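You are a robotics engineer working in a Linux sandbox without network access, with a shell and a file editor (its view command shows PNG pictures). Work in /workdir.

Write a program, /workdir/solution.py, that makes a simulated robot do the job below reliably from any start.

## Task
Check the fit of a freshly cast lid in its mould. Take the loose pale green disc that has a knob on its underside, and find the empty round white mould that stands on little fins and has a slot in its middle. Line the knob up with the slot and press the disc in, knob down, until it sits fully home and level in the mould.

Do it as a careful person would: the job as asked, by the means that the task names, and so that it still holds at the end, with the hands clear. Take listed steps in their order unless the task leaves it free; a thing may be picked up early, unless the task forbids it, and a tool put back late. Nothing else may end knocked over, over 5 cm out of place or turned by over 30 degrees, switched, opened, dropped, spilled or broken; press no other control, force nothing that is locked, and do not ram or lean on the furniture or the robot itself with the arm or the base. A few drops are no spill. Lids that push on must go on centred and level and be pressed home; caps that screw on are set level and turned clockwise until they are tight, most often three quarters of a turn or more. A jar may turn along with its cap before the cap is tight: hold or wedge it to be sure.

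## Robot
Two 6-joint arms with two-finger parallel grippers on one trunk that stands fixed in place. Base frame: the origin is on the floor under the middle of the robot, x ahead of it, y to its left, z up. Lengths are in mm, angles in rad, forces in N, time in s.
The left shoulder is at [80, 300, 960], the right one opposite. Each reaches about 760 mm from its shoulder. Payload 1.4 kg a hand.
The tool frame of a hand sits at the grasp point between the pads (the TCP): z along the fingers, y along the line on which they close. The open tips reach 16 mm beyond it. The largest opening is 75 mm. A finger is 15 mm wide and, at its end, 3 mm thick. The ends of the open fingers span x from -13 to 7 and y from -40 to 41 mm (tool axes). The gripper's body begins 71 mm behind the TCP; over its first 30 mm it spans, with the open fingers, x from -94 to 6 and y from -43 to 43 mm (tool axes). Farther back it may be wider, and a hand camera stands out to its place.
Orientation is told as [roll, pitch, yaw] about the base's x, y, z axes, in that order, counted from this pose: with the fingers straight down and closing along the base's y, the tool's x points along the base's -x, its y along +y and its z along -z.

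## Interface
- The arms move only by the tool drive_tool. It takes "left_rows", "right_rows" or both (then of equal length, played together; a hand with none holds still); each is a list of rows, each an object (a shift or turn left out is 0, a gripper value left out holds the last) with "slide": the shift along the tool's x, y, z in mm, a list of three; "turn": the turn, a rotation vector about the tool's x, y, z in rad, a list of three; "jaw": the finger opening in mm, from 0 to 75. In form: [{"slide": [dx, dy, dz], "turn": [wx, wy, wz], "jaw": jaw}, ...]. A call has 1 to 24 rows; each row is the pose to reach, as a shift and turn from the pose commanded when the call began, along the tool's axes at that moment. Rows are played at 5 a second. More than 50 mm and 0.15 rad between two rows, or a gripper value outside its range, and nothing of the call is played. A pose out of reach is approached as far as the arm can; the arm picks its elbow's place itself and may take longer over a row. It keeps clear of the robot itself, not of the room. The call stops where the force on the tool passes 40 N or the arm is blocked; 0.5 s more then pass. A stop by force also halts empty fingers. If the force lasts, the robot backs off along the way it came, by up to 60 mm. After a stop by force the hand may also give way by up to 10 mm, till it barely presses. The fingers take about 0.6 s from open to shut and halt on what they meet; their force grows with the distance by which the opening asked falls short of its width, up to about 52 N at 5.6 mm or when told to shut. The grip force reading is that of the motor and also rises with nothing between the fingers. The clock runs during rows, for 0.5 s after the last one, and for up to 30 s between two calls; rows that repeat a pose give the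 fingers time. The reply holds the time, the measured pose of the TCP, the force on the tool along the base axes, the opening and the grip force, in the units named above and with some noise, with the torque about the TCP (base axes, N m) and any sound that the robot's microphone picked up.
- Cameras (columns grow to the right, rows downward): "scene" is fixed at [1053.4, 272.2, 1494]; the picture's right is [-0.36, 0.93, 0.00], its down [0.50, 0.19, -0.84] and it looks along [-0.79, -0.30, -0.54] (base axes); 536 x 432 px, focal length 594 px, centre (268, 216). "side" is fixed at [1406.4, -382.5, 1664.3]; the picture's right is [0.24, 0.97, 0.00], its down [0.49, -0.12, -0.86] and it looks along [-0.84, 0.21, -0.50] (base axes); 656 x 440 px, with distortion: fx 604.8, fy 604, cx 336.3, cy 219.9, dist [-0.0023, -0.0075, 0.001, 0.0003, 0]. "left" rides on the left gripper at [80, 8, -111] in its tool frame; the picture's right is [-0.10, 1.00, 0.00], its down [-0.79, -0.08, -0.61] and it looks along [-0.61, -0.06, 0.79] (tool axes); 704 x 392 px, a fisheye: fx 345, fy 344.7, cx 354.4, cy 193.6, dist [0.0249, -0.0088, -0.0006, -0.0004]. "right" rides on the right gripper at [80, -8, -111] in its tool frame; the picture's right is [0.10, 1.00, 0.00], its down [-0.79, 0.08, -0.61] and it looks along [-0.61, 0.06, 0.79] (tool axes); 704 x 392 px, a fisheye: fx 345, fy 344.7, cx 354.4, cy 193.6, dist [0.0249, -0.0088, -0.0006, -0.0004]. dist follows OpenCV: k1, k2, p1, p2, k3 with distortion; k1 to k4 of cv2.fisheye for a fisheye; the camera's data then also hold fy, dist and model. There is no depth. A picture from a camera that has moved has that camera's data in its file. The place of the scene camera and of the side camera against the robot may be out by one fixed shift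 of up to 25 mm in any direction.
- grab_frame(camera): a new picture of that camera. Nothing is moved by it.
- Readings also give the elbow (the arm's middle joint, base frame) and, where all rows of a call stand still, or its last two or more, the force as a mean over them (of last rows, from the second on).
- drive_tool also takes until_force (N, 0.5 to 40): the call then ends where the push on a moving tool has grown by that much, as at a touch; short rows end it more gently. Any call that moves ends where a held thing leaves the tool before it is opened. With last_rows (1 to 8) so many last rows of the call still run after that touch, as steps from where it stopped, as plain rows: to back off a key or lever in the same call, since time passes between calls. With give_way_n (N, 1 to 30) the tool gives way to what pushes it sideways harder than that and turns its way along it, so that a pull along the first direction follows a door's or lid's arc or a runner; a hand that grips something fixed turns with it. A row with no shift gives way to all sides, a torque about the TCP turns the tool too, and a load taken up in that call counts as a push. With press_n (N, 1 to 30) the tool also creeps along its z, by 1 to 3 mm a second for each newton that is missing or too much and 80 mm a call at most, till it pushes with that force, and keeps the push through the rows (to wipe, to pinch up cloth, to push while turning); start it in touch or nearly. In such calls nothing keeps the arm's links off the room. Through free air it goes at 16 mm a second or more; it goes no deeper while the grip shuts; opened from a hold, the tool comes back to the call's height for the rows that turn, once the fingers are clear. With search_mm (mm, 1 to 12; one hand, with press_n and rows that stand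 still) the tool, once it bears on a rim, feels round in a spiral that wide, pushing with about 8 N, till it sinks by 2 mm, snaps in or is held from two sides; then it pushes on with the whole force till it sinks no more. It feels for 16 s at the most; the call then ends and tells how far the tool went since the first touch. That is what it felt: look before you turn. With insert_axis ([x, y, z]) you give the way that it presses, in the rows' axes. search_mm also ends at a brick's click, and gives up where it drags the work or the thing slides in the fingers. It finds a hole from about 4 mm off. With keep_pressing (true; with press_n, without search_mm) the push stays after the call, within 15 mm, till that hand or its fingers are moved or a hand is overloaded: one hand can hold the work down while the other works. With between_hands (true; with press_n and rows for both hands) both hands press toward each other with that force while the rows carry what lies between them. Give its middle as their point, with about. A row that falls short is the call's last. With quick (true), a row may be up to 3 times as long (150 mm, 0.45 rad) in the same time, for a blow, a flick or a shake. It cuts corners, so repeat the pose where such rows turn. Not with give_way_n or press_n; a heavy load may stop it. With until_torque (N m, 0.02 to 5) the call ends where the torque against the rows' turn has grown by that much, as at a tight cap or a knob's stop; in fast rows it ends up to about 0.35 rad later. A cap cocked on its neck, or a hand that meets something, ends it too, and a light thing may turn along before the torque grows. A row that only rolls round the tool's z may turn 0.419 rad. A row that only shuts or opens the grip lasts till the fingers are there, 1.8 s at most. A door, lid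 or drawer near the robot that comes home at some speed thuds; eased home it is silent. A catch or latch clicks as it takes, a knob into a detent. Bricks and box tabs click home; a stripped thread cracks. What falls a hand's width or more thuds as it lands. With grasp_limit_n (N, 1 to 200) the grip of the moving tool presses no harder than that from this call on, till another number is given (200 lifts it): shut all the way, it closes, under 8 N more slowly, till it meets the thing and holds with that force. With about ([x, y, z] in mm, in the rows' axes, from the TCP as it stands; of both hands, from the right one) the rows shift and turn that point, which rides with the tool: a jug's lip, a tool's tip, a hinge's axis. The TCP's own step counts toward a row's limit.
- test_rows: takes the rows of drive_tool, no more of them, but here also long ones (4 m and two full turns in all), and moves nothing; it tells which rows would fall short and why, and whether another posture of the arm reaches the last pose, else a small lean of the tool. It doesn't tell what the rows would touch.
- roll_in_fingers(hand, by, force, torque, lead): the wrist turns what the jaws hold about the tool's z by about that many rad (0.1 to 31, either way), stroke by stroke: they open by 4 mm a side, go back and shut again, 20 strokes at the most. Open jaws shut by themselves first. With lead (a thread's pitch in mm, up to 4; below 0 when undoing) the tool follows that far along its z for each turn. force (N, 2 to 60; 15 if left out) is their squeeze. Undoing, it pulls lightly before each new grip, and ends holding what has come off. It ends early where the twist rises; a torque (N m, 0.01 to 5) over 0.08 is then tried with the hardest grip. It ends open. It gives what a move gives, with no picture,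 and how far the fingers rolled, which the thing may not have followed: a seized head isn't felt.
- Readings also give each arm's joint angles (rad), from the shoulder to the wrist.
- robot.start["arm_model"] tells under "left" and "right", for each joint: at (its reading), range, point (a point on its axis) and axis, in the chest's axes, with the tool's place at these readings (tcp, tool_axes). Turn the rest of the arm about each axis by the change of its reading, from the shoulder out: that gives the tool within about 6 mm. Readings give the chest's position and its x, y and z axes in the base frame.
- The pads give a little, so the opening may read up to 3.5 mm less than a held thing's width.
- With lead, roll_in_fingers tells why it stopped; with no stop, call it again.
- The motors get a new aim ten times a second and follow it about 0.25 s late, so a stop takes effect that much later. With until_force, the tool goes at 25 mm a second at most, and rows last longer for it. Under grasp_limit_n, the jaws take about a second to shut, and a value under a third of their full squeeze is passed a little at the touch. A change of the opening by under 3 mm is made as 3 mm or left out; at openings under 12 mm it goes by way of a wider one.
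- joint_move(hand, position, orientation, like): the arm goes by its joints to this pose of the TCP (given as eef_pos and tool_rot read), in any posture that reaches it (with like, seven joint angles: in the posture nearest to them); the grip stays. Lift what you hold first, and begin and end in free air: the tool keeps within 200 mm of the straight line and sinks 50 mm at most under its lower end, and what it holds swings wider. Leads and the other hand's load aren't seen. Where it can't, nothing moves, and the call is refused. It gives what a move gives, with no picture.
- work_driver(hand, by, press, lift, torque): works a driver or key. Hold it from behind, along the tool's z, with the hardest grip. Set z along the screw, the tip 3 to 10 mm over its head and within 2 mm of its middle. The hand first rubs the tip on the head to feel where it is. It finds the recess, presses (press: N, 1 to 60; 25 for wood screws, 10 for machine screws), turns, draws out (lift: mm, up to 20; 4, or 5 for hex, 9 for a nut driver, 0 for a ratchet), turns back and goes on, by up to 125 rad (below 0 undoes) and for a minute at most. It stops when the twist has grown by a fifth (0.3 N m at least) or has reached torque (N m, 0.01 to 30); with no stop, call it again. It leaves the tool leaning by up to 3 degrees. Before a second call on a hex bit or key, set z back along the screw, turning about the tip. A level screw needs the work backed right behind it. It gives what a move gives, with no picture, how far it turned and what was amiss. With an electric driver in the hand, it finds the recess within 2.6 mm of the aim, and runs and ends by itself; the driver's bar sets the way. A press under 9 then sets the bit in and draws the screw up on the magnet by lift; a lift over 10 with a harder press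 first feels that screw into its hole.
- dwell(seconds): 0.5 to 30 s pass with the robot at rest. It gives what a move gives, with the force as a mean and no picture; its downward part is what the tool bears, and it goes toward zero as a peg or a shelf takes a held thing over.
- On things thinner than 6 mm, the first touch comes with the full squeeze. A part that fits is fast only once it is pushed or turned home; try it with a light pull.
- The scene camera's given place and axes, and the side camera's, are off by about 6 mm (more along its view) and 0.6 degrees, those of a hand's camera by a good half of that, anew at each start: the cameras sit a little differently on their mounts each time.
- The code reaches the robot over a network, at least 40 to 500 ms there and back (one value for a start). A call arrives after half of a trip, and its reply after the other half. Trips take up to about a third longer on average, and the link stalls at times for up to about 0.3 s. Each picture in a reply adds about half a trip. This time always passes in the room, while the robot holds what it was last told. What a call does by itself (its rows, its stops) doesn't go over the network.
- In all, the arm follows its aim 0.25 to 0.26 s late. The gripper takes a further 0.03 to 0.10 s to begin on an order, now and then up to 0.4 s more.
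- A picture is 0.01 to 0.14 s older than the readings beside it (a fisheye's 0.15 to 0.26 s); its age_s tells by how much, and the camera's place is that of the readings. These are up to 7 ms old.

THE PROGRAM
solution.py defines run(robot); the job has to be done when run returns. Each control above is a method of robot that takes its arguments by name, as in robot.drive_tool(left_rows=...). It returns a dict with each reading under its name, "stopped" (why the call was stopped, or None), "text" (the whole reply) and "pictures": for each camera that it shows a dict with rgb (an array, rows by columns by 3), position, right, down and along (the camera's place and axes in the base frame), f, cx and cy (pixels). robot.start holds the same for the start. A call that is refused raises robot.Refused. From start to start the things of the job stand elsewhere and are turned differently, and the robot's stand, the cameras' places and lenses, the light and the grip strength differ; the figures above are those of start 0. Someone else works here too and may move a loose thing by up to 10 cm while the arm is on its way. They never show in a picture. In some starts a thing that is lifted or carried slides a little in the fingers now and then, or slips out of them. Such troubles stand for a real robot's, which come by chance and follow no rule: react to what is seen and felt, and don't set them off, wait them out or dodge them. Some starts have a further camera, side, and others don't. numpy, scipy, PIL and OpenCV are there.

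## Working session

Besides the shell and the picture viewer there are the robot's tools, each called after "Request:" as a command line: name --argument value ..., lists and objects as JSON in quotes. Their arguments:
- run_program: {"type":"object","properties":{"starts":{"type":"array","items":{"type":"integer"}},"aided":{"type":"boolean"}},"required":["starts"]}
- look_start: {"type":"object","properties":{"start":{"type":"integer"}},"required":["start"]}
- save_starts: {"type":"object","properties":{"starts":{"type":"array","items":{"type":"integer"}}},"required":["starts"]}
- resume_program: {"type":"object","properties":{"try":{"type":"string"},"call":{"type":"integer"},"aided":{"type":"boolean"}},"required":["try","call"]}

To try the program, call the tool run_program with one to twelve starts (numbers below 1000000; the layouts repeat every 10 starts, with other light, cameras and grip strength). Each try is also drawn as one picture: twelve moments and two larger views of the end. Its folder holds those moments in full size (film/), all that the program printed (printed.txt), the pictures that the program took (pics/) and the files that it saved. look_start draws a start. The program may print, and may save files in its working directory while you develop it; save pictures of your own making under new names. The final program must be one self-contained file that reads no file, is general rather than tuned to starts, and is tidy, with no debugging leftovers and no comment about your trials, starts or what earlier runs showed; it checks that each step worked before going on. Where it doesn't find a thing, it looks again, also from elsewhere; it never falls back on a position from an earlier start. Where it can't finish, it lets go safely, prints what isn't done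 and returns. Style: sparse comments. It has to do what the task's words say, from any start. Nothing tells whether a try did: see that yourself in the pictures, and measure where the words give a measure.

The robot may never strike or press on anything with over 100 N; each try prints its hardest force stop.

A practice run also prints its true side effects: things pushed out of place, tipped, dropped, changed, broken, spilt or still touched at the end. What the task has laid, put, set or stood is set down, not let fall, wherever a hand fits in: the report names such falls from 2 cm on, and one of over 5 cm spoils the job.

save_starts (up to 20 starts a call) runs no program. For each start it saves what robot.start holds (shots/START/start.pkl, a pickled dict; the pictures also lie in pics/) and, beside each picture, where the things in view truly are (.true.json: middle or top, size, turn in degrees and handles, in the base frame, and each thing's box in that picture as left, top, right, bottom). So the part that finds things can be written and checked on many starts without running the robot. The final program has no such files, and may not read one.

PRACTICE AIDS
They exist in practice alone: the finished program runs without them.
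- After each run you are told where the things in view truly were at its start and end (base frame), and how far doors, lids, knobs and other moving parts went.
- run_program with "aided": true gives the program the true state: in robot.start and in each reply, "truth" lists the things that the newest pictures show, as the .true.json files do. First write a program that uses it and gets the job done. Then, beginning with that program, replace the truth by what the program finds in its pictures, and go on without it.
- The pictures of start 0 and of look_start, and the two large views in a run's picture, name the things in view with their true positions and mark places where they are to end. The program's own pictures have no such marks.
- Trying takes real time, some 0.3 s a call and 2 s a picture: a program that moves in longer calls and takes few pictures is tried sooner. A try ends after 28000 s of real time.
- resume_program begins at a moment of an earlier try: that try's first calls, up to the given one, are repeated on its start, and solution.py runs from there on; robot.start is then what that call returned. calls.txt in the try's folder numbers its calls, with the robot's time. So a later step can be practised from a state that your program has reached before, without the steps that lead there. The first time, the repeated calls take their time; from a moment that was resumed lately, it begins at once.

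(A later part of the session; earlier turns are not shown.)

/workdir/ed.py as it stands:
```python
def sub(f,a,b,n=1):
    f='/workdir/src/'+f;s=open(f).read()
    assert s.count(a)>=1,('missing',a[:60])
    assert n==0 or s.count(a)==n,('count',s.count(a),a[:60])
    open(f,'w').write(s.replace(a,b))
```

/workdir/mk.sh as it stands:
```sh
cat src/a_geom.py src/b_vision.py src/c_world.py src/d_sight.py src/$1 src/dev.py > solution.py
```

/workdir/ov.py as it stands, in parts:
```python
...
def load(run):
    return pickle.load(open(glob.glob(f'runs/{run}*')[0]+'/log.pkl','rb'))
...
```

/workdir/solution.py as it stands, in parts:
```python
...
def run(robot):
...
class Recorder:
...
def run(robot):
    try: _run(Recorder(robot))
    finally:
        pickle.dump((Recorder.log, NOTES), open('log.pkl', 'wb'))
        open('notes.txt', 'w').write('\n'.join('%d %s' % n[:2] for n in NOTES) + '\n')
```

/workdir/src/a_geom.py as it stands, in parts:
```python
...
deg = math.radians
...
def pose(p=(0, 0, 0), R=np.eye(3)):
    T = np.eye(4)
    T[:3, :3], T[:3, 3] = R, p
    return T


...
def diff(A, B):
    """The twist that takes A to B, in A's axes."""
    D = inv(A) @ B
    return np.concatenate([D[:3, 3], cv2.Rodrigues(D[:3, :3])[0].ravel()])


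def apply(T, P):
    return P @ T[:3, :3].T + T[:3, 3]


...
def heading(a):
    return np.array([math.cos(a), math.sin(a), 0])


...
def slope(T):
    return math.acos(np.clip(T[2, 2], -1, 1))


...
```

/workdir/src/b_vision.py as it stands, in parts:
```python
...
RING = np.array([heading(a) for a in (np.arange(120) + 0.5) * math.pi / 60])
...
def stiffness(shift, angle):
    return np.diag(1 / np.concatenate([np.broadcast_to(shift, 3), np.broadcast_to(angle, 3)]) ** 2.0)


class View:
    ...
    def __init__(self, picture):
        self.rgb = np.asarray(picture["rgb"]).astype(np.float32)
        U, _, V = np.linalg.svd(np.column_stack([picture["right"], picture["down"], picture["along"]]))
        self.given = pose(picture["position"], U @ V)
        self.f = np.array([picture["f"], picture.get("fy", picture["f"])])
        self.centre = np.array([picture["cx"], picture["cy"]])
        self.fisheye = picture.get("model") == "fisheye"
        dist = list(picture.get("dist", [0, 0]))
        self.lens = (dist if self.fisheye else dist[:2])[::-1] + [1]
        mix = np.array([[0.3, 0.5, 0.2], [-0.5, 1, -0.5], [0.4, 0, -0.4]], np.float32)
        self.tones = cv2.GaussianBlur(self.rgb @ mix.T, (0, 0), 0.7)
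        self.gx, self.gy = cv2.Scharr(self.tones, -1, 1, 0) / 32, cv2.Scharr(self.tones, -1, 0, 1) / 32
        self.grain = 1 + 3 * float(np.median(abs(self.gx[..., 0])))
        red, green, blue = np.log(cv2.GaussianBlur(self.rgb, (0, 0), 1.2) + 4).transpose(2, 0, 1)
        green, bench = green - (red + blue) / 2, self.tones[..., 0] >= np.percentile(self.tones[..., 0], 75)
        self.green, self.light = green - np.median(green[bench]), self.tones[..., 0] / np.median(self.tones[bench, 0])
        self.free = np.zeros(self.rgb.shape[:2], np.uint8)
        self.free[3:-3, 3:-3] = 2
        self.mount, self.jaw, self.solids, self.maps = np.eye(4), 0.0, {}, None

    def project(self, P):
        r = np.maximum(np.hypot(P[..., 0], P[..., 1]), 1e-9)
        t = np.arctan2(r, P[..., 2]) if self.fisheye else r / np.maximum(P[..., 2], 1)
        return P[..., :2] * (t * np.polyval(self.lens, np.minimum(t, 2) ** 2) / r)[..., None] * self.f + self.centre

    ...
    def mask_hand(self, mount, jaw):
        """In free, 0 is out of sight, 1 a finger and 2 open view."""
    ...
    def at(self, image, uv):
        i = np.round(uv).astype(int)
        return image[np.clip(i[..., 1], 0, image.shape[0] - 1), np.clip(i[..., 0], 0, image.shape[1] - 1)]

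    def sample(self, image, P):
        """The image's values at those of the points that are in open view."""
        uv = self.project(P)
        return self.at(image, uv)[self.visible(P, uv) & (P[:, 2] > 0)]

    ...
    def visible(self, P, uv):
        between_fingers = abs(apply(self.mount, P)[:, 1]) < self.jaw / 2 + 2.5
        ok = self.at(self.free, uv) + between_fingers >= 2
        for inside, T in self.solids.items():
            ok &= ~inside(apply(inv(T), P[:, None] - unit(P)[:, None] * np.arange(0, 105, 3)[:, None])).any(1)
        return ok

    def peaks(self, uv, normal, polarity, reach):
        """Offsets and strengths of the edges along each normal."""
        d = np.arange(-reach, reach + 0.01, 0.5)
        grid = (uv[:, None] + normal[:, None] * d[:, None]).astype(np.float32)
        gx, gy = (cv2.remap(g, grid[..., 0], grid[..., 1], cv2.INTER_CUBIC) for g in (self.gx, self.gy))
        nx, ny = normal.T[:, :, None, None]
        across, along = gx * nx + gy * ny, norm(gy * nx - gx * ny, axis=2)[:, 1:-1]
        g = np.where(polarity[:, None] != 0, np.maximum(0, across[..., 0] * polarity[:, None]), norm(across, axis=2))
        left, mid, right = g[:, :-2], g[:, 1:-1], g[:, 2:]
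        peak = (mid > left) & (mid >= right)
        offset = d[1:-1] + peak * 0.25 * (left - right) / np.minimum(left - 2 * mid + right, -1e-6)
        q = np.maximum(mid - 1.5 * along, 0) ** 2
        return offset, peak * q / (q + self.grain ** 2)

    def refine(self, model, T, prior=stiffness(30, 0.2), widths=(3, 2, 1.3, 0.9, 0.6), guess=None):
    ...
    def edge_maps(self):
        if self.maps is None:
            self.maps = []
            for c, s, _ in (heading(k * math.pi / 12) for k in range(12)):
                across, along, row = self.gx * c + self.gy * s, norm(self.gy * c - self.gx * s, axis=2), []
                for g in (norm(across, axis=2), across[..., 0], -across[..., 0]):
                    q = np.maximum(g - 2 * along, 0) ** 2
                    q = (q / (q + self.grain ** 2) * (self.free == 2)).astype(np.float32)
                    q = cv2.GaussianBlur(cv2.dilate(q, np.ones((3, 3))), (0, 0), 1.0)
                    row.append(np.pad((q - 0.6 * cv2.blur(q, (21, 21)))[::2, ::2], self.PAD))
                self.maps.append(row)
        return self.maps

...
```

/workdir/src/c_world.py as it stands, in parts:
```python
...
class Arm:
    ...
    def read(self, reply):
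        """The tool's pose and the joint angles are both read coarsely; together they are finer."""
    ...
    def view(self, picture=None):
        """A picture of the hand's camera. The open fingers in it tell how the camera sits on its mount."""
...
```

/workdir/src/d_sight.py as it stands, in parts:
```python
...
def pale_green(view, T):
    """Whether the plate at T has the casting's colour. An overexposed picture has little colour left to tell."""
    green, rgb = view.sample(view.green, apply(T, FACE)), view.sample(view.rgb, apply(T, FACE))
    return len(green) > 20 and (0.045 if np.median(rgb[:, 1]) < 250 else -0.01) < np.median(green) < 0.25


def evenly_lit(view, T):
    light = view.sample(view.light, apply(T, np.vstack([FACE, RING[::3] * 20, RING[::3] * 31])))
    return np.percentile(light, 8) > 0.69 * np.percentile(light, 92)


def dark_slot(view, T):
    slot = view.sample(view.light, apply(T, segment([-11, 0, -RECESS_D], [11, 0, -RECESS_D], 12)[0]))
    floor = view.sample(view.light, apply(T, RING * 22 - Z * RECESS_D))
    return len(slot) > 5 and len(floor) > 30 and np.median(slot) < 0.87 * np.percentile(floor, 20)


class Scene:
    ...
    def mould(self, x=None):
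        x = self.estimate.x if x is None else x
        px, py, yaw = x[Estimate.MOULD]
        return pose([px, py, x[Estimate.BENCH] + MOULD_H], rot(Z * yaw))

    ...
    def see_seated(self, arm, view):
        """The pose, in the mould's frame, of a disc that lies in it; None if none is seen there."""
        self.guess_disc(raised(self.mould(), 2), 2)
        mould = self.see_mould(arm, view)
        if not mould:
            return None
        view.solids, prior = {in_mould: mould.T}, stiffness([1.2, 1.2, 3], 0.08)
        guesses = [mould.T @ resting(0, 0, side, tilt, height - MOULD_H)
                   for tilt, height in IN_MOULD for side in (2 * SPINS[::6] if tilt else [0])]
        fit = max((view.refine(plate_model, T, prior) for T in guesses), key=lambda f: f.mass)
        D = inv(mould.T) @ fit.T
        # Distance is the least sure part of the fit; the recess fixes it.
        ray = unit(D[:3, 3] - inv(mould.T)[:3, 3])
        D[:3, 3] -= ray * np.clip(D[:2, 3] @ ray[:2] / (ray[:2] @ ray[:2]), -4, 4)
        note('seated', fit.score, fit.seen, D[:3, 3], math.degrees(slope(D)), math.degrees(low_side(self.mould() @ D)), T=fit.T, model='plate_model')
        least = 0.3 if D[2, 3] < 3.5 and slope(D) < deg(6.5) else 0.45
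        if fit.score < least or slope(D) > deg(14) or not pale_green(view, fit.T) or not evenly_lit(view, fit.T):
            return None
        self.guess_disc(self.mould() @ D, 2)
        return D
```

View /workdir/v/a.png

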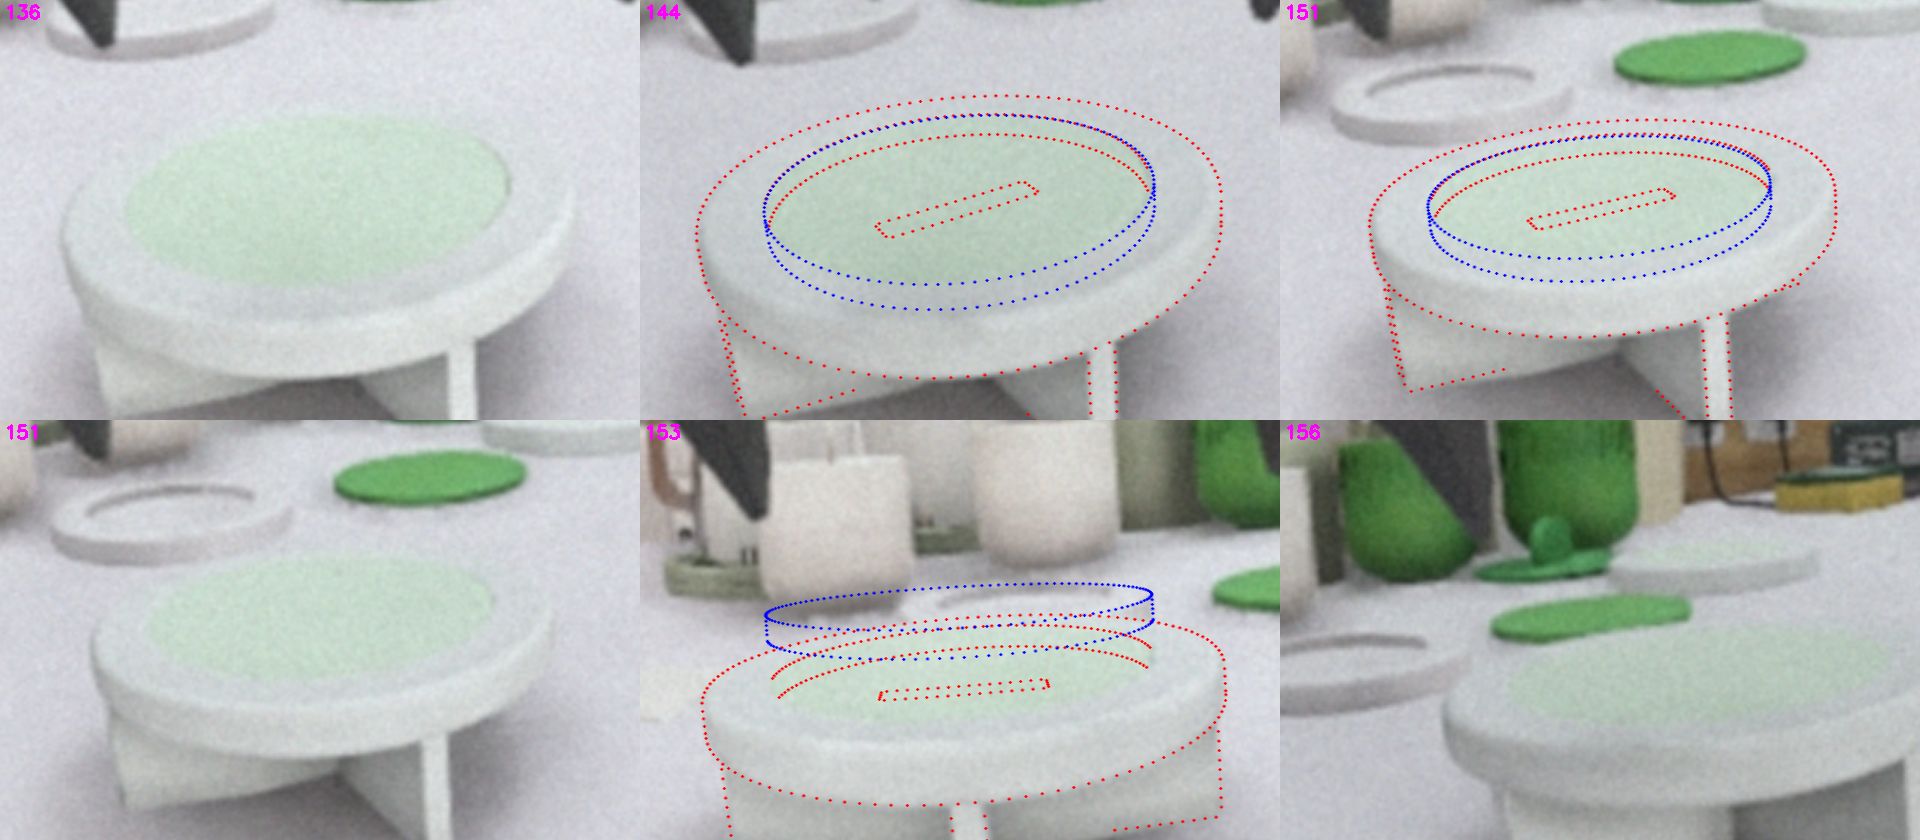

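```bash
cd /workdir && cat > t_seat.py <<'E'
import glob,sys,pickle,re
exec(open('ov.py').read().split("if __name__")[0])
rows=[]
for d in sorted(glob.glob('runs/01[3-8]_*')):
    try: L,N=pickle.load(open(d+'/log.pkl','rb'))
    except Exception as e: continue
    cnt=0
    for k,n in enumerate(N):
        if n[1].startswith('seated') and 'T' in n[2]:
            cnt+=1
            if cnt>9: break
            i=n[0]; pic=list(L[i-1][2]['pictures'].values())[0]; v=View(pic)
            M=[m for m in N[:k] if m[0]==i and m[2].get('model')=='mould_model'][-1][2]['T']; T=n[2]['T']
            tr=None
            for _,_,r in L[:i][::-1]:
                t=[t for t in r.get('truth') or [] if t['name']=='knobbed disc casting']
                m=[t for t in r.get('truth') or [] if t['name']=='mould knob small']
                if t and m: tr=(t[0],m[0]);break
            if not tr: continue
            off=norm(np.array(tr[0]['centre'][:2])-tr[1]['top'][:2])
            v.solids={}
            inner=v.at(v.green,v.project(apply(T,RING*29))); 
            v.solids={in_disc:T}
            P=apply(M,RING*42); uv=v.project(P); ok=v.visible(P,uv); outer=v.at(v.green,uv)[ok]
            sm=lambda a: np.convolve(a,np.ones(7)/7,'valid') if len(a)>7 else a
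            D=inv(M)@T
            rows.append((d[5:],i,tr[0]['centre'][2],tr[0]['tilt'],off,float(n[1].split()[1]),D[2,3],math.degrees(slope(D)),np.percentile(sm(inner),5),np.median(inner),np.median(outer),np.percentile(sm(outer),95),ok.sum()))
pickle.dump(rows,open('seat_rows.pkl','wb'))
good=[r for r in rows if r[2]<=923 and r[4]<3]
G=np.array([r[5:] for r in good]);print(len(good));print(np.round(np.percentile(G,[0,5,50,95,100],axis=0),3))
for r in rows:
    if r not in good or r[8]-r[11]<0.02: print('%s %d z%d t%d off%.0f | sc %.2f z %.1f t %.1f | in5 %.3f in %.3f out %.3f out95 %.3f n%d'%r)
E
python3 t_seat.py
```

```text
110
[[ 1.8000e-01  3.3000e-02  9.0000e-02 -3.0000e-03  4.0000e-03  1.0000e-03
   8.0000e-03  7.7000e+01]
 [ 2.4900e-01  4.1800e-01  1.3500e-01  3.6000e-02  7.2000e-02  2.1000e-02
   2.4000e-02  8.5450e+01]
 [ 6.0000e-01  9.5400e-01  4.6500e-01  1.1100e-01  1.1500e-01  3.1000e-02
   3.3000e-02  1.2000e+02]
 [ 7.6000e-01  1.9330e+00  1.5800e+00  1.1800e-01  1.2000e-01  3.3000e-02
   3.9000e-02  1.2000e+02]
 [ 7.8000e-01  1.1890e+01  1.3967e+01  1.1900e-01  1.2100e-01  3.4000e-02
   4.4000e-02  1.2000e+02]]
013_start19 122 z922 t0 off1 | sc 0.41 z 1.2 t 1.7 | in5 0.043 in 0.083 out 0.025 out95 0.027 n84
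013_start19 131 z922 t0 off1 | sc 0.40 z 1.0 t 1.4 | in5 0.044 in 0.079 out 0.025 out95 0.029 n86
014_start20 73 z924 t4 off1 | sc 0.63 z 3.8 t 3.5 | in5 0.114 in 0.116 out 0.032 out95 0.035 n80
014_start20 75 z924 t4 off1 | sc 0.65 z 4.1 t 3.8 | in5 0.115 in 0.117 out 0.033 out95 0.035 n78
014_start28 53 z922 t0 off0 | sc 0.76 z 0.9 t 0.5 | in5 0.021 in 0.086 out 0.001 out95 0.008 n120
015_start24 91 z924 t4 off2 | sc 0.66 z 3.3 t 4.0 | in5 0.093 in 0.098 out 0.028 out95 0.032 n120
015_start24 93 z924 t4 off2 | sc 0.53 z 3.8 t 4.1 | in5 0.106 in 0.115 out 0.034 out95 0.037 n120
015_start30 88 z943 t34 off24 | sc 0.44 z 0.6 t 0.2 | in5 0.026 in 0.063 out 0.041 out95 0.105 n120
015_start30 90 z943 t34 off24 | sc 0.48 z 0.2 t 0.9 | in5 0.026 in 0.059 out 0.040 out95 0.105 n120
015_start30 96 z943 t35 off24 | sc 0.42 z 2.4 t 3.4 | in5 0.027 in 0.067 out 0.034 out95 0.065 n87
015_start30 98 z943 t35 off24 | sc 0.25 z 4.6 t 6.5 | in5 0.027 in 0.089 out 0.036 out95 0.102 n88
015_start30 104 z944 t36 off25 | sc 0.28 z 8.6 t 13.6 | in5 0.029 in 0.084 out 0.029 out95 0.044 n74
015_start30 106 z944 t36 off25 | sc 0.78 z 0.9 t 0.3 | in5 0.022 in 0.042 out 0.022 out95 0.039 n120
015_start34 55 z943 t0 off13 | sc 0.51 z 0.3 t 0.9 | in5 0.032 in 0.066 out 0.038 out95 0.099 n120
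015_start34 57 z943 t29 off9 | sc 0.74 z 1.0 t 0.3 | in5 0.031 in 0.038 out 0.035 out95 0.107 n120
015_start34 63 z943 t35 off24 | sc 0.72 z 0.7 t 0.1 | in5 0.030 in 0.054 out 0.037 out95 0.069 n120
015_start38 46 z943 t0 off10 | sc 0.52 z 0.3 t 0.8 | in5 0.044 in 0.062 out 0.039 out95 0.119 n120
015_start38 49 z943 t4 off9 | sc 0.44 z 2.2 t 1.6 | in5 0.047 in 0.119 out 0.041 out95 0.131 n120
015_start38 55 z942 t34 off25 | sc 0.69 z 0.5 t 0.4 | in5 0.036 in 0.082 out 0.037 out95 0.101 n120
015_start48 60 z943 t35 off25 | sc 0.43 z 1.4 t 3.2 | in5 0.036 in 0.068 out 0.038 out95 0.061 n96
015_start48 62 z943 t35 off25 | sc 0.76 z 0.5 t 0.2 | in5 0.028 in 0.063 out 0.035 out95 0.091 n120
015_start48 68 z947 t43 off32 | sc 0.54 z 0.0 t 0.5 | in5 0.034 in 0.073 out 0.045 out95 0.105 n120
016_start30 55 z943 t26 off18 | sc 0.50 z 12.6 t 28.8 | in5 0.109 in 0.115 out 0.039 out95 0.108 n80
016_start30 63 z943 t35 off25 | sc 0.29 z 8.9 t 16.9 | in5 0.066 in 0.080 out 0.041 out95 0.113 n99
016_start30 65 z943 t35 off25 | sc 0.81 z 0.9 t 0.2 | in5 0.030 in 0.056 out 0.034 out95 0.073 n120
016_start30 68 z943 t35 off25 | sc 0.27 z 9.9 t 11.3 | in5 0.065 in 0.082 out 0.037 out95 0.054 n72
016_start30 96 z913 t180 off94 | sc 0.73 z 0.6 t 0.2 | in5 0.025 in 0.029 out 0.030 out95 0.031 n120
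016_start30 98 z913 t180 off94 | sc 0.78 z 0.8 t 0.2 | in5 0.026 in 0.030 out 0.030 out95 0.031 n120
016_start30 101 z913 t180 off94 | sc 0.82 z 0.5 t 0.2 | in5 0.026 in 0.029 out 0.029 out95 0.031 n120
016_start30 172 z913 t180 off94 | sc 0.71 z 0.6 t 0.3 | in5 0.024 in 0.029 out 0.029 out95 0.031 n120
016_start30 174 z913 t180 off94 | sc 0.80 z 0.8 t 0.2 | in5 0.026 in 0.029 out 0.030 out95 0.031 n120
016_start31 80 z943 t0 off18 | sc 0.43 z 0.3 t 0.6 | in5 0.028 in 0.084 out 0.037 out95 0.091 n120
016_start31 82 z943 t0 off18 | sc 0.52 z 0.1 t 0.2 | in5 0.024 in 0.077 out 0.036 out95 0.113 n120
016_start31 85 z943 t0 off18 | sc 0.30 z 11.7 t 4.1 | in5 0.100 in 0.105 out 0.032 out95 0.092 n71
016_start31 211 z922 t0 off1 | sc 0.37 z 0.3 t 0.9 | in5 0.030 in 0.048 out 0.001 out95 0.013 n120
016_start34 57 z948 t0 off37 | sc 0.25 z 1.8 t 3.7 | in5 0.029 in 0.114 out 0.046 out95 0.118 n114
016_start34 60 z948 t0 off37 | sc 0.26 z 9.1 t 6.7 | in5 0.113 in 0.115 out 0.100 out95 0.117 n76
016_start34 186 z948 t0 off37 | sc 0.30 z 9.0 t 7.7 | in5 0.112 in 0.114 out 0.052 out95 0.114 n74
016_start34 188 z948 t0 off37 | sc 0.37 z 0.8 t 1.0 | in5 0.029 in 0.114 out 0.064 out95 0.117 n120
016_start34 190 z943 t34 off24 | sc 0.78 z 0.5 t 0.3 | in5 0.031 in 0.043 out 0.035 out95 0.080 n120
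016_start34 196 z943 t35 off25 | sc 0.54 z -1.0 t 2.7 | in5 0.034 in 0.069 out 0.047 out95 0.110 n120
016_start34 198 z943 t35 off25 | sc 0.84 z 0.8 t 0.1 | in5 0.031 in 0.044 out 0.032 out95 0.072 n120
016_start34 201 z943 t35 off25 | sc 0.70 z 0.7 t 0.2 | in5 0.035 in 0.061 out 0.035 out95 0.083 n120
016_start34 224 z943 t35 off20 | sc 0.30 z 7.0 t 10.9 | in5 0.032 in 0.077 out 0.038 out95 0.053 n75
016_start36 57 z948 t0 off38 | sc 0.28 z -0.7 t 2.8 | in5 0.032 in 0.045 out 0.047 out95 0.120 n120
016_start36 59 z948 t0 off38 | sc 0.23 z 6.5 t 16.4 | in5 0.037 in 0.119 out 0.044 out95 0.121 n87
016_start36 62 z948 t0 off38 | sc 0.56 z 0.8 t 0.8 | in5 0.030 in 0.039 out 0.036 out95 0.120 n120
016_start38 46 z913 t180 off71 | sc 0.73 z 1.4 t 0.5 | in5 0.029 in 0.032 out 0.032 out95 0.034 n120
016_start38 48 z913 t180 off71 | sc 0.88 z 2.3 t 0.7 | in5 0.030 in 0.033 out 0.033 out95 0.035 n120
016_start38 51 z913 t180 off71 | sc 0.79 z 0.7 t 0.2 | in5 0.031 in 0.033 out 0.032 out95 0.034 n120
016_start48 46 z943 t0 off21 | sc 0.47 z 0.2 t 0.3 | in5 0.035 in 0.090 out 0.044 out95 0.121 n120
016_start48 48 z943 t0 off21 | sc 0.55 z 0.5 t 0.3 | in5 0.033 in 0.051 out 0.040 out95 0.124 n120
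016_start48 51 z943 t0 off21 | sc 0.40 z 0.6 t 0.6 | in5 0.035 in 0.119 out 0.055 out95 0.126 n120
016_start48 227 z943 t0 off21 | sc 0.31 z 12.3 t 3.1 | in5 0.113 in 0.115 out 0.037 out95 0.078 n72
016_start48 401 z943 t0 off21 | sc 0.28 z 13.1 t 3.1 | in5 0.115 in 0.116 out 0.037 out95 0.075 n72
016_start48 403 z943 t0 off21 | sc 0.27 z 6.5 t 6.6 | in5 0.115 in 0.117 out 0.045 out95 0.116 n81
016_start48 406 z943 t0 off21 | sc 0.35 z 0.0 t 0.4 | in5 0.031 in 0.110 out 0.046 out95 0.117 n120
016_start48 580 z943 t0 off21 | sc 0.31 z 12.6 t 3.3 | in5 0.114 in 0.115 out 0.039 out95 0.069 n71
017_start34 57 z948 t0 off39 | sc 0.34 z 5.9 t 0.5 | in5 0.093 in 0.100 out 0.053 out95 0.100 n79
017_start34 59 z948 t0 off39 | sc 0.36 z 0.8 t 1.7 | in5 0.029 in 0.115 out 0.075 out95 0.117 n120
017_start34 61 z943 t34 off24 | sc 0.77 z 0.5 t 0.1 | in5 0.031 in 0.047 out 0.035 out95 0.081 n120
017_start34 67 z947 t42 off28 | sc 0.44 z 1.1 t 0.6 | in5 0.033 in 0.084 out 0.047 out95 0.103 n120
017_start34 69 z947 t42 off28 | sc 0.86 z 0.7 t 0.2 | in5 0.033 in 0.041 out 0.032 out95 0.066 n120
017_start34 72 z947 t42 off28 | sc 0.52 z 1.3 t 2.3 | in5 0.033 in 0.079 out 0.048 out95 0.111 n120
017_start34 96 z943 t0 off25 | sc 0.43 z 5.2 t 7.6 | in5 0.098 in 0.103 out 0.056 out95 0.100 n107
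017_start34 98 z943 t0 off25 | sc 0.31 z 4.3 t 17.5 | in5 0.032 in 0.117 out 0.072 out95 0.118 n104
017_start44 57 z943 t0 off12 | sc 0.35 z 11.9 t 9.9 | in5 0.094 in 0.099 out 0.035 out95 0.041 n74
017_start44 59 z943 t0 off12 | sc 0.45 z 1.7 t 1.1 | in5 0.033 in 0.092 out 0.037 out95 0.116 n120
017_start44 62 z943 t0 off12 | sc 0.31 z 13.2 t 6.8 | in5 0.106 in 0.112 out 0.037 out95 0.054 n72
017_start48 48 z943 t0 off22 | sc 0.64 z 0.1 t 0.3 | in5 0.035 in 0.085 out 0.047 out95 0.121 n120
017_start48 50 z943 t0 off22 | sc 0.51 z 0.5 t 0.6 | in5 0.032 in 0.048 out 0.038 out95 0.121 n120
017_start48 53 z943 t0 off22 | sc 0.32 z 4.7 t 15.7 | in5 0.093 in 0.122 out 0.053 out95 0.127 n104
018_start63 153 z922 t0 off1 | sc 0.18 z 11.9 t 4.5 | in5 -0.003 in 0.004 out 0.024 out95 0.026 n77
018_start63 254 z922 t0 off1 | sc 0.24 z 11.9 t 4.5 | in5 0.003 in 0.053 out 0.022 out95 0.023 n77
018_start63 342 z922 t0 off1 | sc 0.20 z 10.7 t 7.6 | in5 0.001 in 0.011 out 0.024 out95 0.026 n78
018_start69 109 z922 t0 off1 | sc 0.23 z 10.5 t 14.0 | in5 0.005 in 0.011 out 0.031 out95 0.033 n83
```

```bash
cd /workdir && cat > t_sc.py <<'E'
import glob,sys,pickle,re
exec(open('ov.py').read().split("if __name__")[0])
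for d in sorted(g for p in sys.argv[1:] for g in glob.glob(f'runs/{p}_*')):
    L,N=pickle.load(open(d+'/log.pkl','rb'))
    end=min([n[0] for n in N if n[1].startswith('released')]+[999])
    out=[]
    for key in ('mould_model','plate_model','held'):
        s=[float(n[1].split()[2]) for n in N if n[1].startswith(key) and n[0]<=end and (key!='held' or n[1].split()[1]=='0.30')]
        out.append('%s %.2f %.2f %.2f'%(key[:5],*np.percentile(s,[0,15,50])))
    g={}
    for name,kw,r in L[1:end]:
        if name=='grab_frame' and kw['camera'] in('left','right'):
            g.setdefault(kw['camera'],[]).append(list(r['pictures'].values())[0])
    print(d[5:],' | '.join(out),{k:('%.2f'%View(v[len(v)//2]).grain,int(np.percentile(np.asarray(v[len(v)//2]['rgb'])[...,1],80)),len(v)) for k,v in g.items()})
E
python3 t_sc.py 013 014 018; sed -n 100,120p runs/018_start63/notes.txt | cut -c1-150
```

```text
013_start13 mould 0.48 0.53 0.64 | plate 0.58 0.64 0.68 | held 0.56 0.57 0.58 {'left': ('2.70', 221, 21), 'right': ('2.64', 213, 8)}
013_start19 mould 0.46 0.51 0.57 | plate 0.37 0.57 0.64 | held 0.51 0.51 0.54 {'left': ('2.19', 198, 24), 'right': ('3.33', 216, 11)}
013_start5 mould 0.13 0.60 0.67 | plate 0.31 0.59 0.68 | held 0.51 0.59 0.61 {'left': ('2.05', 200, 17), 'right': ('2.57', 168, 17)}
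013_start9 mould 0.48 0.51 0.58 | plate 0.39 0.42 0.57 | held 0.48 0.52 0.53 {'left': ('2.66', 182, 24), 'right': ('2.27', 255, 14)}
014_start1 mould 0.00 0.59 0.68 | plate 0.51 0.63 0.69 | held 0.55 0.55 0.56 {'left': ('2.13', 205, 2), 'right': ('2.00', 174, 17)}
014_start10 mould 0.48 0.55 0.67 | plate 0.52 0.54 0.67 | held 0.55 0.60 0.63 {'left': ('1.91', 203, 1), 'right': ('2.28', 203, 20)}
014_start20 mould 0.48 0.59 0.61 | plate 0.54 0.55 0.65 | held 0.54 0.57 0.68 {'left': ('2.97', 232, 1), 'right': ('2.39', 182, 26)}
014_start21 mould 0.00 0.53 0.56 | plate 0.57 0.59 0.71 | held 0.50 0.56 0.60 {'left': ('3.03', 245, 2), 'right': ('2.22', 180, 27)}
014_start22 mould 0.00 0.00 0.61 | plate 0.23 0.61 0.64 | held 0.43 0.50 0.56 {'left': ('3.10', 167, 2), 'right': ('2.28', 197, 30)}
014_start24 mould 0.32 0.58 0.60 | plate 0.55 0.59 0.68 | held 0.51 0.52 0.55 {'left': ('2.74', 188, 17), 'right': ('2.30', 211, 5)}
014_start26 mould 0.00 0.03 0.53 | plate 0.43 0.50 0.60 | held 0.41 0.47 0.60 {'left': ('2.26', 209, 22), 'right': ('3.42', 221, 34)}
014_start27 mould 0.49 0.52 0.59 | plate 0.30 0.57 0.68 | held 0.43 0.46 0.58 {'left': ('2.09', 197, 2), 'right': ('2.19', 208, 34)}
014_start28 mould 0.59 0.63 0.66 | plate 0.63 0.67 0.71 | held 0.57 0.58 0.62 {'left': ('2.29', 193, 2), 'right': ('2.07', 225, 15)}
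014_start8 mould 0.55 0.59 0.63 | plate 0.59 0.59 0.70 | held 0.54 0.59 0.61 {'left': ('2.10', 232, 2), 'right': ('2.25', 190, 30)}
018_start60 mould 0.49 0.58 0.64 | plate 0.52 0.53 0.67 | held 0.54 0.57 0.59 {'left': ('2.81', 236, 2), 'right': ('2.44', 182, 15)}
018_start61 mould 0.09 0.50 0.67 | plate 0.20 0.54 0.70 | held 0.51 0.55 0.59 {'left': ('2.60', 210, 17), 'right': ('2.21', 214, 17)}
018_start62 mould 0.61 0.63 0.67 | plate 0.66 0.68 0.72 | held 0.52 0.54 0.55 {'left': ('3.04', 166, 2), 'right': ('2.23', 195, 19)}
018_start63 mould 0.32 0.40 0.51 | plate 0.42 0.53 0.57 | held 0.41 0.48 0.53 {'left': ('3.35', 189, 40), 'right': ('3.18', 223, 8)}
018_start64 mould 0.37 0.54 0.59 | plate 0.15 0.53 0.63 | held 0.51 0.60 0.62 {'left': ('2.81', 234, 22), 'right': ('3.17', 200, 20)}
018_start65 mould 0.00 0.00 0.50 | plate 0.30 0.55 0.58 | held 0.19 0.47 0.53 {'left': ('3.10', 194, 26), 'right': ('2.34', 189, 21)}
018_start66 mould 0.00 0.57 0.60 | plate 0.62 0.62 0.64 | held 0.50 0.52 0.54 {'left': ('3.34', 190, 23), 'right': ('2.10', 197, 5)}
018_start67 mould 0.46 0.60 0.66 | plate 0.58 0.60 0.66 | held 0.49 0.52 0.55 {'left': ('2.21', 186, 2), 'right': ('2.51', 174, 17)}
018_start68 mould 0.00 0.50 0.59 | plate 0.09 0.50 0.59 | held 0.45 0.47 0.54 {'left': ('2.91', 238, 2), 'right': ('2.81', 204, 29)}
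018_start69 mould 0.45 0.50 0.60 | plate 0.56 0.63 0.68 | held 0.52 0.55 0.57 {'left': ('2.64', 196, 22), 'right': ('1.95', 250, 8)}
72 moved left 6 [  0.   2.   7. -13.  -3.  -4.] jaw 74.80
73 plate_model score 0.55 seen 1.00 px 8.76 odd 1.36 [ 0.67 -1.67  0.91  0.09 -0.11 -0.07]
73 spin 55.09 58.14 True
73 approach 0 [ -0.04  -0.1  -22.51  -0.04   0.33  -0.42] TRUTH [561.0, -104.0, 913.0] 56.0 0 | [629.0, 60.0, 930.0] 92.0
74 moved left 4 [-2.  1.  3. -3.  2. -3.] jaw 74.80
75 plate_model score 0.63 seen 1.00 px 8.35 odd 4.91 [-0.68  2.67  0.73  0.2   0.14  0.08]
75 spin 57.20 73.59 True
75 approach 0 [-1.94 -0.22  0.97  0.07 -0.31 -0.13] TRUTH [561.0, -104.0, 913.0] 56.0 0 | [629.0, 60.0, 930.0] 92.0
77 moved left 2 [-1. -4. -3. -5. -1. -0.] jaw 68.00
78 held 0.30 0.60 1.00 [-0.74 -0.77  0.21 -0.3  -0.02  0.26]
78 mould_model score 0.67 seen 0.20 px 6.14 odd 4.65 [-0.45  3.46 -0.93 -0.68  0.98  2.73]
79 moved left 14 [-1.  3. -5. -5.  2.  2.] jaw 68.00
80 held 0.30 0.58 1.00 [-0.18 -0.33 -0.16 -0.06 -0.08 -0.04]
80 mould_model score 0.64 seen 0.87 px 11.77 odd 1.52 [-2.25  1.46 -3.31 -0.01 -0.42 -0.35]
80 REL tip [22.35 40.88 11.98] [0.06 0.03 0.24] TRUTH [588.0, 80.0, 960.0] 89.0 1 | [629.0, 60.0, 930.0] 92.0
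81 moved left 8 [-1. -6.  6. -6.  1.  1.] jaw 68.00
82 held 0.30 0.54 1.00 [-0.22 -0.34 -0.04 -0.15 -0.06  0.03]
82 mould_model score 0.41 seen 0.88 px 11.61 odd 0.35 [ 0.78 -0.48  1.51 -0.14  0.   -0.11]
82 SETBACK the mould has moved TRUTH [629.0, 59.0, 953.0] 89.0 1 | [629.0, 60.0, 930.0] 92.0
83 moved left 2 [ 2. -7.  3. -6. -3.  0.] jaw 68.00
83 stand 27.50 [556.51 160.   926.43] 40.00
```

```bash
cd /workdir && cp solution.py sol_018.py && cat > replay.py <<'E'
import glob,sys,pickle,re,copy
src=open('sol_018.py').read().split('_run = run')[0]
exec(src)
class End(BaseException): pass
class Replay:
    class Refused(Exception): pass
    def __init__(s,L,stop): s.L,s.i,s.start,s.stop=L,1,L[0][2],stop; Recorder.log[:]=L[:1]
    def __getattr__(s,name):
        def call(**kw):
            if s.i>=min(len(s.L),s.stop) or s.L[s.i][0]!=name: raise End()
            s.i+=1; Recorder.log.append(s.L[s.i-1]); return s.L[s.i-1][2]
        return call
CASES=[]
_note=note
def note(*a,**k):
    if 'T' in k and a[0] in ('mould_model','plate_model','held','seated'):
        f=sys._getframe(1).f_locals; v=f['view']
        CASES.append(dict(kind=a[0],i=len(Recorder.log),T=k['T'],model=k['model'],score=f['fit'].score,seen=f['fit'].seen,mount=v.mount,jaw=v.jaw,solids={q.__name__:T for q,T in v.solids.items()},pic=list(Recorder.log[-1][2]['pictures'].values())[0] if Recorder.log[-1][0]=='grab_frame' else None))
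for d in sys.argv[1:]:
    L,N=pickle.load(open(glob.glob('runs/'+d+'*')[0]+'/log.pkl','rb'));CASES.clear()
    r=Replay(L,160)
    try: run(r)
    except End: pass
    print(d,r.i,len(L),len(CASES))
    pickle.dump(CASES,open('/tmp/cases_%s.pkl'%d,'wb'))
E
(time python3 replay.py 018_start63 018_start68 >/tmp/r1.txt 2>&1 &  python3 replay.py 018_start65 018_start64 018_start61 > /tmp/r2.txt 2>&1; wait); cat /tmp/r1.txt /tmp/r2.txt
```

```text
Setback: the mould has moved
018_start63 160 613 95
The disc sits home and level in the mould.
018_start68 96 96 61
The disc sits home and level in the mould.
018_start65 141 141 85
Setback: the disc has moved
The disc sits home and level in the mould.
018_start64 121 121 75
The disc sits home and level in the mould.
018_start61 103 103 59
real	1m20.523s
user	1m18.314s
sys	0m0.747s
```

```bash
cd /workdir && cat > t_var.py <<'E'
import glob,sys,pickle
exec(open('sol_018.py').read().split('_run = run')[0])
def mk(span,gk,cs):
    class V(View):
        def __init__(s,p):
            super().__init__(p)
            if cs:
                s.tones[...,1:]=cv2.GaussianBlur(s.tones[...,1:],(0,0),cs)*(1+cs/2)
                s.gx,s.gy=cv2.Scharr(s.tones,-1,1,0)/32,cv2.Scharr(s.tones,-1,0,1)/32
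        def peaks(self, uv, normal, polarity, reach):
            d = np.arange(-reach, reach + 0.01, 0.5)
            grid = (uv[:, None] + normal[:, None] * d[:, None])
            t=(normal[:,::-1]*[1,-1])[:,None]
            gs=[(grid+t*k).astype(np.float32) for k in span]
            gx, gy = (sum(cv2.remap(g, G[..., 0], G[..., 1], cv2.INTER_CUBIC) for G in gs)/len(gs) for g in (self.gx, self.gy))
            nx, ny = normal.T[:, :, None, None]
            across, along = gx * nx + gy * ny, norm(gy * nx - gx * ny, axis=2)[:, 1:-1]
            g = np.where(polarity[:, None] != 0, np.maximum(0, across[..., 0] * polarity[:, None]), norm(across, axis=2))
            left, mid, right = g[:, :-2], g[:, 1:-1], g[:, 2:]
            peak = (mid > left) & (mid >= right)
            offset = d[1:-1] + peak * 0.25 * (left - right) / np.minimum(left - 2 * mid + right, -1e-6)
            q = np.maximum(mid - 1.5 * along, 0) ** 2
            return offset, peak * q / (q + (1+(self.grain-1)*gk) ** 2)
    return V
VS={'old':mk([0],1,0),'t3':mk([-2,0,2],0.65,0),'t3g1':mk([-2,0,2],1,0),'t3c':mk([-2,0,2],0.65,1.0),'t3cg':mk([-2,0,2],0.8,1.0)}
rng=np.random.default_rng(0)
for f in sys.argv[1:]:
    C=[c for c in pickle.load(open('/tmp/cases_018_start%s.pkl'%f,'rb')) if c['pic'] and c['seen']>0.3]
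    print(f)
    for name,V in VS.items():
        R={}
        for c in C:
            v=V(c['pic']);v.mask_hand(c['mount'],c['jaw']);v.solids={globals()[k]:T for k,T in c['solids'].items()}
            m=globals()[c['model']]
            fit=v.refine(m,c['T'],stiffness(3,0.03))
            a=rng.uniform(0,6.3)
            bad=max((v.refine(m,c['T']@pose(heading(a+k)*30),stiffness(5,0.04)) for k in range(4)),key=lambda f:f.mass)
            R.setdefault(c['kind'],[]).append((fit.score,bad.score,norm(diff(c['T'],fit.T)[:2])))
        print('  %-5s'%name,' | '.join('%s %.2f %.2f %.2f bad %.2f %.2f d %.2f'%(k[:5],*np.percentile(np.array(r)[:,0],[0,15,50]),*np.percentile(np.array(r)[:,1],[50,100]),np.median(np.array(r)[:,2])) for k,r in R.items()))
E
(python3 t_var.py 63 61 > /tmp/r1.txt & python3 t_var.py 65 68 > /tmp/r2.txt; wait); cat /tmp/r1.txt /tmp/r2.txt
```

```text
63
  old   mould 0.18 0.36 0.44 bad 0.14 0.51 d 0.06 | plate 0.42 0.53 0.57 bad 0.19 0.49 d 0.15 | held 0.42 0.46 0.52 bad 0.33 0.48 d 0.11 | seate 0.17 0.21 0.33 bad 0.08 0.19 d 0.84
  t3    mould 0.21 0.42 0.48 bad 0.18 0.62 d 0.19 | plate 0.52 0.62 0.66 bad 0.22 0.49 d 0.18 | held 0.44 0.49 0.56 bad 0.34 0.46 d 0.31 | seate 0.23 0.38 0.56 bad 0.18 0.32 d 0.83
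  t3g1  mould 0.19 0.39 0.45 bad 0.14 0.51 d 0.18 | plate 0.47 0.58 0.61 bad 0.18 0.38 d 0.19 | held 0.42 0.47 0.53 bad 0.33 0.49 d 0.29 | seate 0.18 0.29 0.44 bad 0.09 0.20 d 0.84
  t3c   mould 0.21 0.43 0.48 bad 0.18 0.52 d 0.16 | plate 0.56 0.64 0.71 bad 0.18 0.52 d 0.22 | held 0.44 0.49 0.58 bad 0.38 0.54 d 0.30 | seate 0.24 0.45 0.66 bad 0.15 0.27 d 0.76
  t3cg  mould 0.20 0.42 0.47 bad 0.16 0.53 d 0.16 | plate 0.54 0.62 0.68 bad 0.16 0.50 d 0.22 | held 0.43 0.48 0.56 bad 0.37 0.48 d 0.31 | seate 0.22 0.41 0.61 bad 0.14 0.24 d 0.76
61
  old   mould 0.09 0.53 0.62 bad 0.19 0.64 d 0.02 | plate 0.22 0.54 0.70 bad 0.17 0.47 d 0.05 | held 0.50 0.53 0.58 bad 0.19 0.37 d 0.04 | seate 0.62 0.62 0.63 bad 0.06 0.10 d 0.28
  t3    mould 0.10 0.58 0.67 bad 0.17 0.69 d 0.08 | plate 0.23 0.55 0.74 bad 0.16 0.53 d 0.26 | held 0.51 0.54 0.60 bad 0.27 0.35 d 0.12 | seate 0.77 0.78 0.79 bad 0.11 0.11 d 0.07
  t3g1  mould 0.11 0.55 0.64 bad 0.20 0.65 d 0.07 | plate 0.22 0.54 0.73 bad 0.19 0.50 d 0.27 | held 0.50 0.53 0.58 bad 0.19 0.38 d 0.11 | seate 0.69 0.69 0.70 bad 0.11 0.11 d 0.07
  t3c   mould 0.10 0.58 0.68 bad 0.22 0.69 d 0.10 | plate 0.23 0.56 0.75 bad 0.18 0.34 d 0.30 | held 0.51 0.54 0.61 bad 0.25 0.41 d 0.13 | seate 0.84 0.85 0.85 bad 0.09 0.12 d 0.03
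  t3cg  mould 0.10 0.57 0.67 bad 0.18 0.64 d 0.12 | plate 0.22 0.56 0.75 bad 0.19 0.53 d 0.30 | held 0.51 0.54 0.60 bad 0.27 0.42 d 0.12 | seate 0.82 0.82 0.82 bad 0.11 0.15 d 0.03
65
  old   mould 0.09 0.40 0.50 bad 0.13 0.55 d 0.07 | plate 0.32 0.54 0.58 bad 0.21 0.63 d 0.09 | held 0.17 0.44 0.51 bad 0.18 0.31 d 0.04 | seate 0.28 0.29 0.33 bad 0.05 0.18 d 0.54
  t3    mould 0.09 0.44 0.54 bad 0.26 0.60 d 0.15 | plate 0.33 0.60 0.67 bad 0.19 0.71 d 0.27 | held 0.22 0.51 0.57 bad 0.17 0.34 d 0.22 | seate 0.51 0.52 0.55 bad 0.07 0.10 d 0.38
  t3g1  mould 0.08 0.41 0.51 bad 0.21 0.57 d 0.14 | plate 0.32 0.57 0.62 bad 0.18 0.62 d 0.25 | held 0.19 0.46 0.53 bad 0.15 0.27 d 0.25 | seate 0.40 0.41 0.44 bad 0.05 0.19 d 0.38
  t3c   mould 0.09 0.46 0.54 bad 0.15 0.61 d 0.16 | plate 0.34 0.62 0.71 bad 0.20 0.75 d 0.39 | held 0.22 0.54 0.60 bad 0.20 0.36 d 0.18 | seate 0.64 0.65 0.66 bad 0.06 0.10 d 0.38
  t3cg  mould 0.08 0.44 0.53 bad 0.15 0.59 d 0.15 | plate 0.33 0.61 0.69 bad 0.23 0.67 d 0.37 | held 0.21 0.52 0.58 bad 0.21 0.36 d 0.17 | seate 0.59 0.60 0.62 bad 0.09 0.19 d 0.36
68
  old   mould 0.14 0.45 0.59 bad 0.16 0.62 d 0.02 | plate 0.09 0.50 0.59 bad 0.15 0.28 d 0.05 | held 0.45 0.46 0.50 bad 0.16 0.22 d 0.02 | seate 0.46 0.46 0.47 bad 0.05 0.19 d 0.16
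  t3    mould 0.15 0.54 0.64 bad 0.20 0.60 d 0.08 | plate 0.11 0.56 0.65 bad 0.10 0.32 d 0.21 | held 0.48 0.50 0.53 bad 0.15 0.29 d 0.17 | seate 0.65 0.65 0.66 bad 0.06 0.07 d 0.06
  t3g1  mould 0.14 0.49 0.61 bad 0.16 0.77 d 0.08 | plate 0.10 0.53 0.62 bad 0.17 0.46 d 0.20 | held 0.46 0.47 0.50 bad 0.15 0.24 d 0.17 | seate 0.55 0.55 0.56 bad 0.04 0.04 d 0.16
  t3c   mould 0.15 0.56 0.65 bad 0.16 0.66 d 0.09 | plate 0.11 0.58 0.67 bad 0.09 0.28 d 0.21 | held 0.50 0.51 0.55 bad 0.16 0.29 d 0.14 | seate 0.75 0.76 0.76 bad 0.06 0.07 d 0.26
  t3cg  mould 0.14 0.54 0.64 bad 0.18 0.77 d 0.08 | plate 0.11 0.57 0.65 bad 0.12 0.48 d 0.20 | held 0.49 0.50 0.54 bad 0.17 0.28 d 0.14 | seate 0.72 0.72 0.72 bad 0.04 0.04 d 0.26
```

```bash
cd /workdir && cat ed.py && python3 - <<'E'
from ed import sub
sub('src/b_vision.py','''        self.tones = cv2.GaussianBlur(self.rgb @ mix.T, (0, 0), 0.7)
''','''        self.tones = cv2.GaussianBlur(self.rgb @ mix.T, (0, 0), 0.7)
        self.tones[..., 1:] = 1.5 * cv2.GaussianBlur(self.tones[..., 1:], (0, 0), 1.0)
''')
sub('src/b_vision.py','''        self.grain = 1 + 3 * float(np.median(abs(self.gx[..., 0])))
''','''        self.noise = float(np.median(abs(self.gx[..., 0])))
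''')
sub('src/b_vision.py','''        grid = (uv[:, None] + normal[:, None] * d[:, None]).astype(np.float32)
        gx, gy = (cv2.remap(g, grid[..., 0], grid[..., 1], cv2.INTER_CUBIC) for g in (self.gx, self.gy))
''','''        grids = [np.float32((uv + normal[:, ::-1] * [k, -k])[:, None] + normal[:, None] * d[:, None]) for k in (-1.7, 0, 1.7)]
        gx, gy = (sum(cv2.remap(g, grid, None, cv2.INTER_CUBIC) for grid in grids) / 3 for g in (self.gx, self.gy))
''')
sub('src/b_vision.py','''        return offset, peak * q / (q + self.grain ** 2)''','''        return offset, peak * q / (q + (1 + 2.1 * self.noise) ** 2)''')
sub('src/b_vision.py','''q = (q / (q + self.grain ** 2) * (self.free == 2))''','''q = (q / (q + (1 + 3 * self.noise) ** 2) * (self.free == 2))''')
sub('src/d_sight.py','''def dark_slot(view, T):''','''def framed(view, T, M):
    """Whether the green of the plate at T ends inside the rim of the mould at M."""
    face = view.sample(view.green, apply(T, RING * 29))
    view.solids = {in_disc: T}
    rim = view.sample(view.green, apply(M, RING * 42))
    return len(rim) > 20 and np.percentile(face, 10) > np.percentile(rim, 90) - 0.012


def dark_slot(view, T):''')
sub('src/d_sight.py','''        least = 0.3 if D[2, 3] < 3.5 and slope(D) < deg(6.5) else 0.45
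        if fit.score < least or slope(D) > deg(14) or not pale_green(view, fit.T) or not evenly_lit(view, fit.T):
            return None
''','''        least = 0.22 if D[2, 3] < 3.5 and slope(D) < deg(6.5) else 0.48
        if fit.score < least or slope(D) > deg(14):
            return None
        if not (pale_green(view, fit.T) and evenly_lit(view, fit.T) and framed(view, fit.T, mould.T)):
            note('not framed')
            return None
''')
E
grep -n "grain" src/*.py; sh mk.sh e_job.py; python3 -c "import solution"
```

```text
def sub(f,a,b,n=1):
    f='/workdir/src/'+f;s=open(f).read()
    assert s.count(a)>=1,('missing',a[:60])
    assert n==0 or s.count(a)==n,('count',s.count(a),a[:60])
    open(f,'w').write(s.replace(a,b))
src/b_vision.py:130:        self.grain = 1 + 3 * float(np.median(abs(self.gx[..., 0])))
src/b_vision.py:216:        return offset, peak * q / (q + self.grain ** 2)
src/b_vision.py:256:                    q = (q / (q + self.grain ** 2) * (self.free == 2)).astype(np.float32)Traceback (most recent call last):
  File "<stdin>", line 2, in <module>
  File "/workdir/ed.py", line 2, in sub
    f='/workdir/src/'+f;s=open(f).read()
                          ~~~~^^^
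FileNotFoundError: [Errno 2] No such file or directory: '/workdir/src/src/b_vision.py'
```

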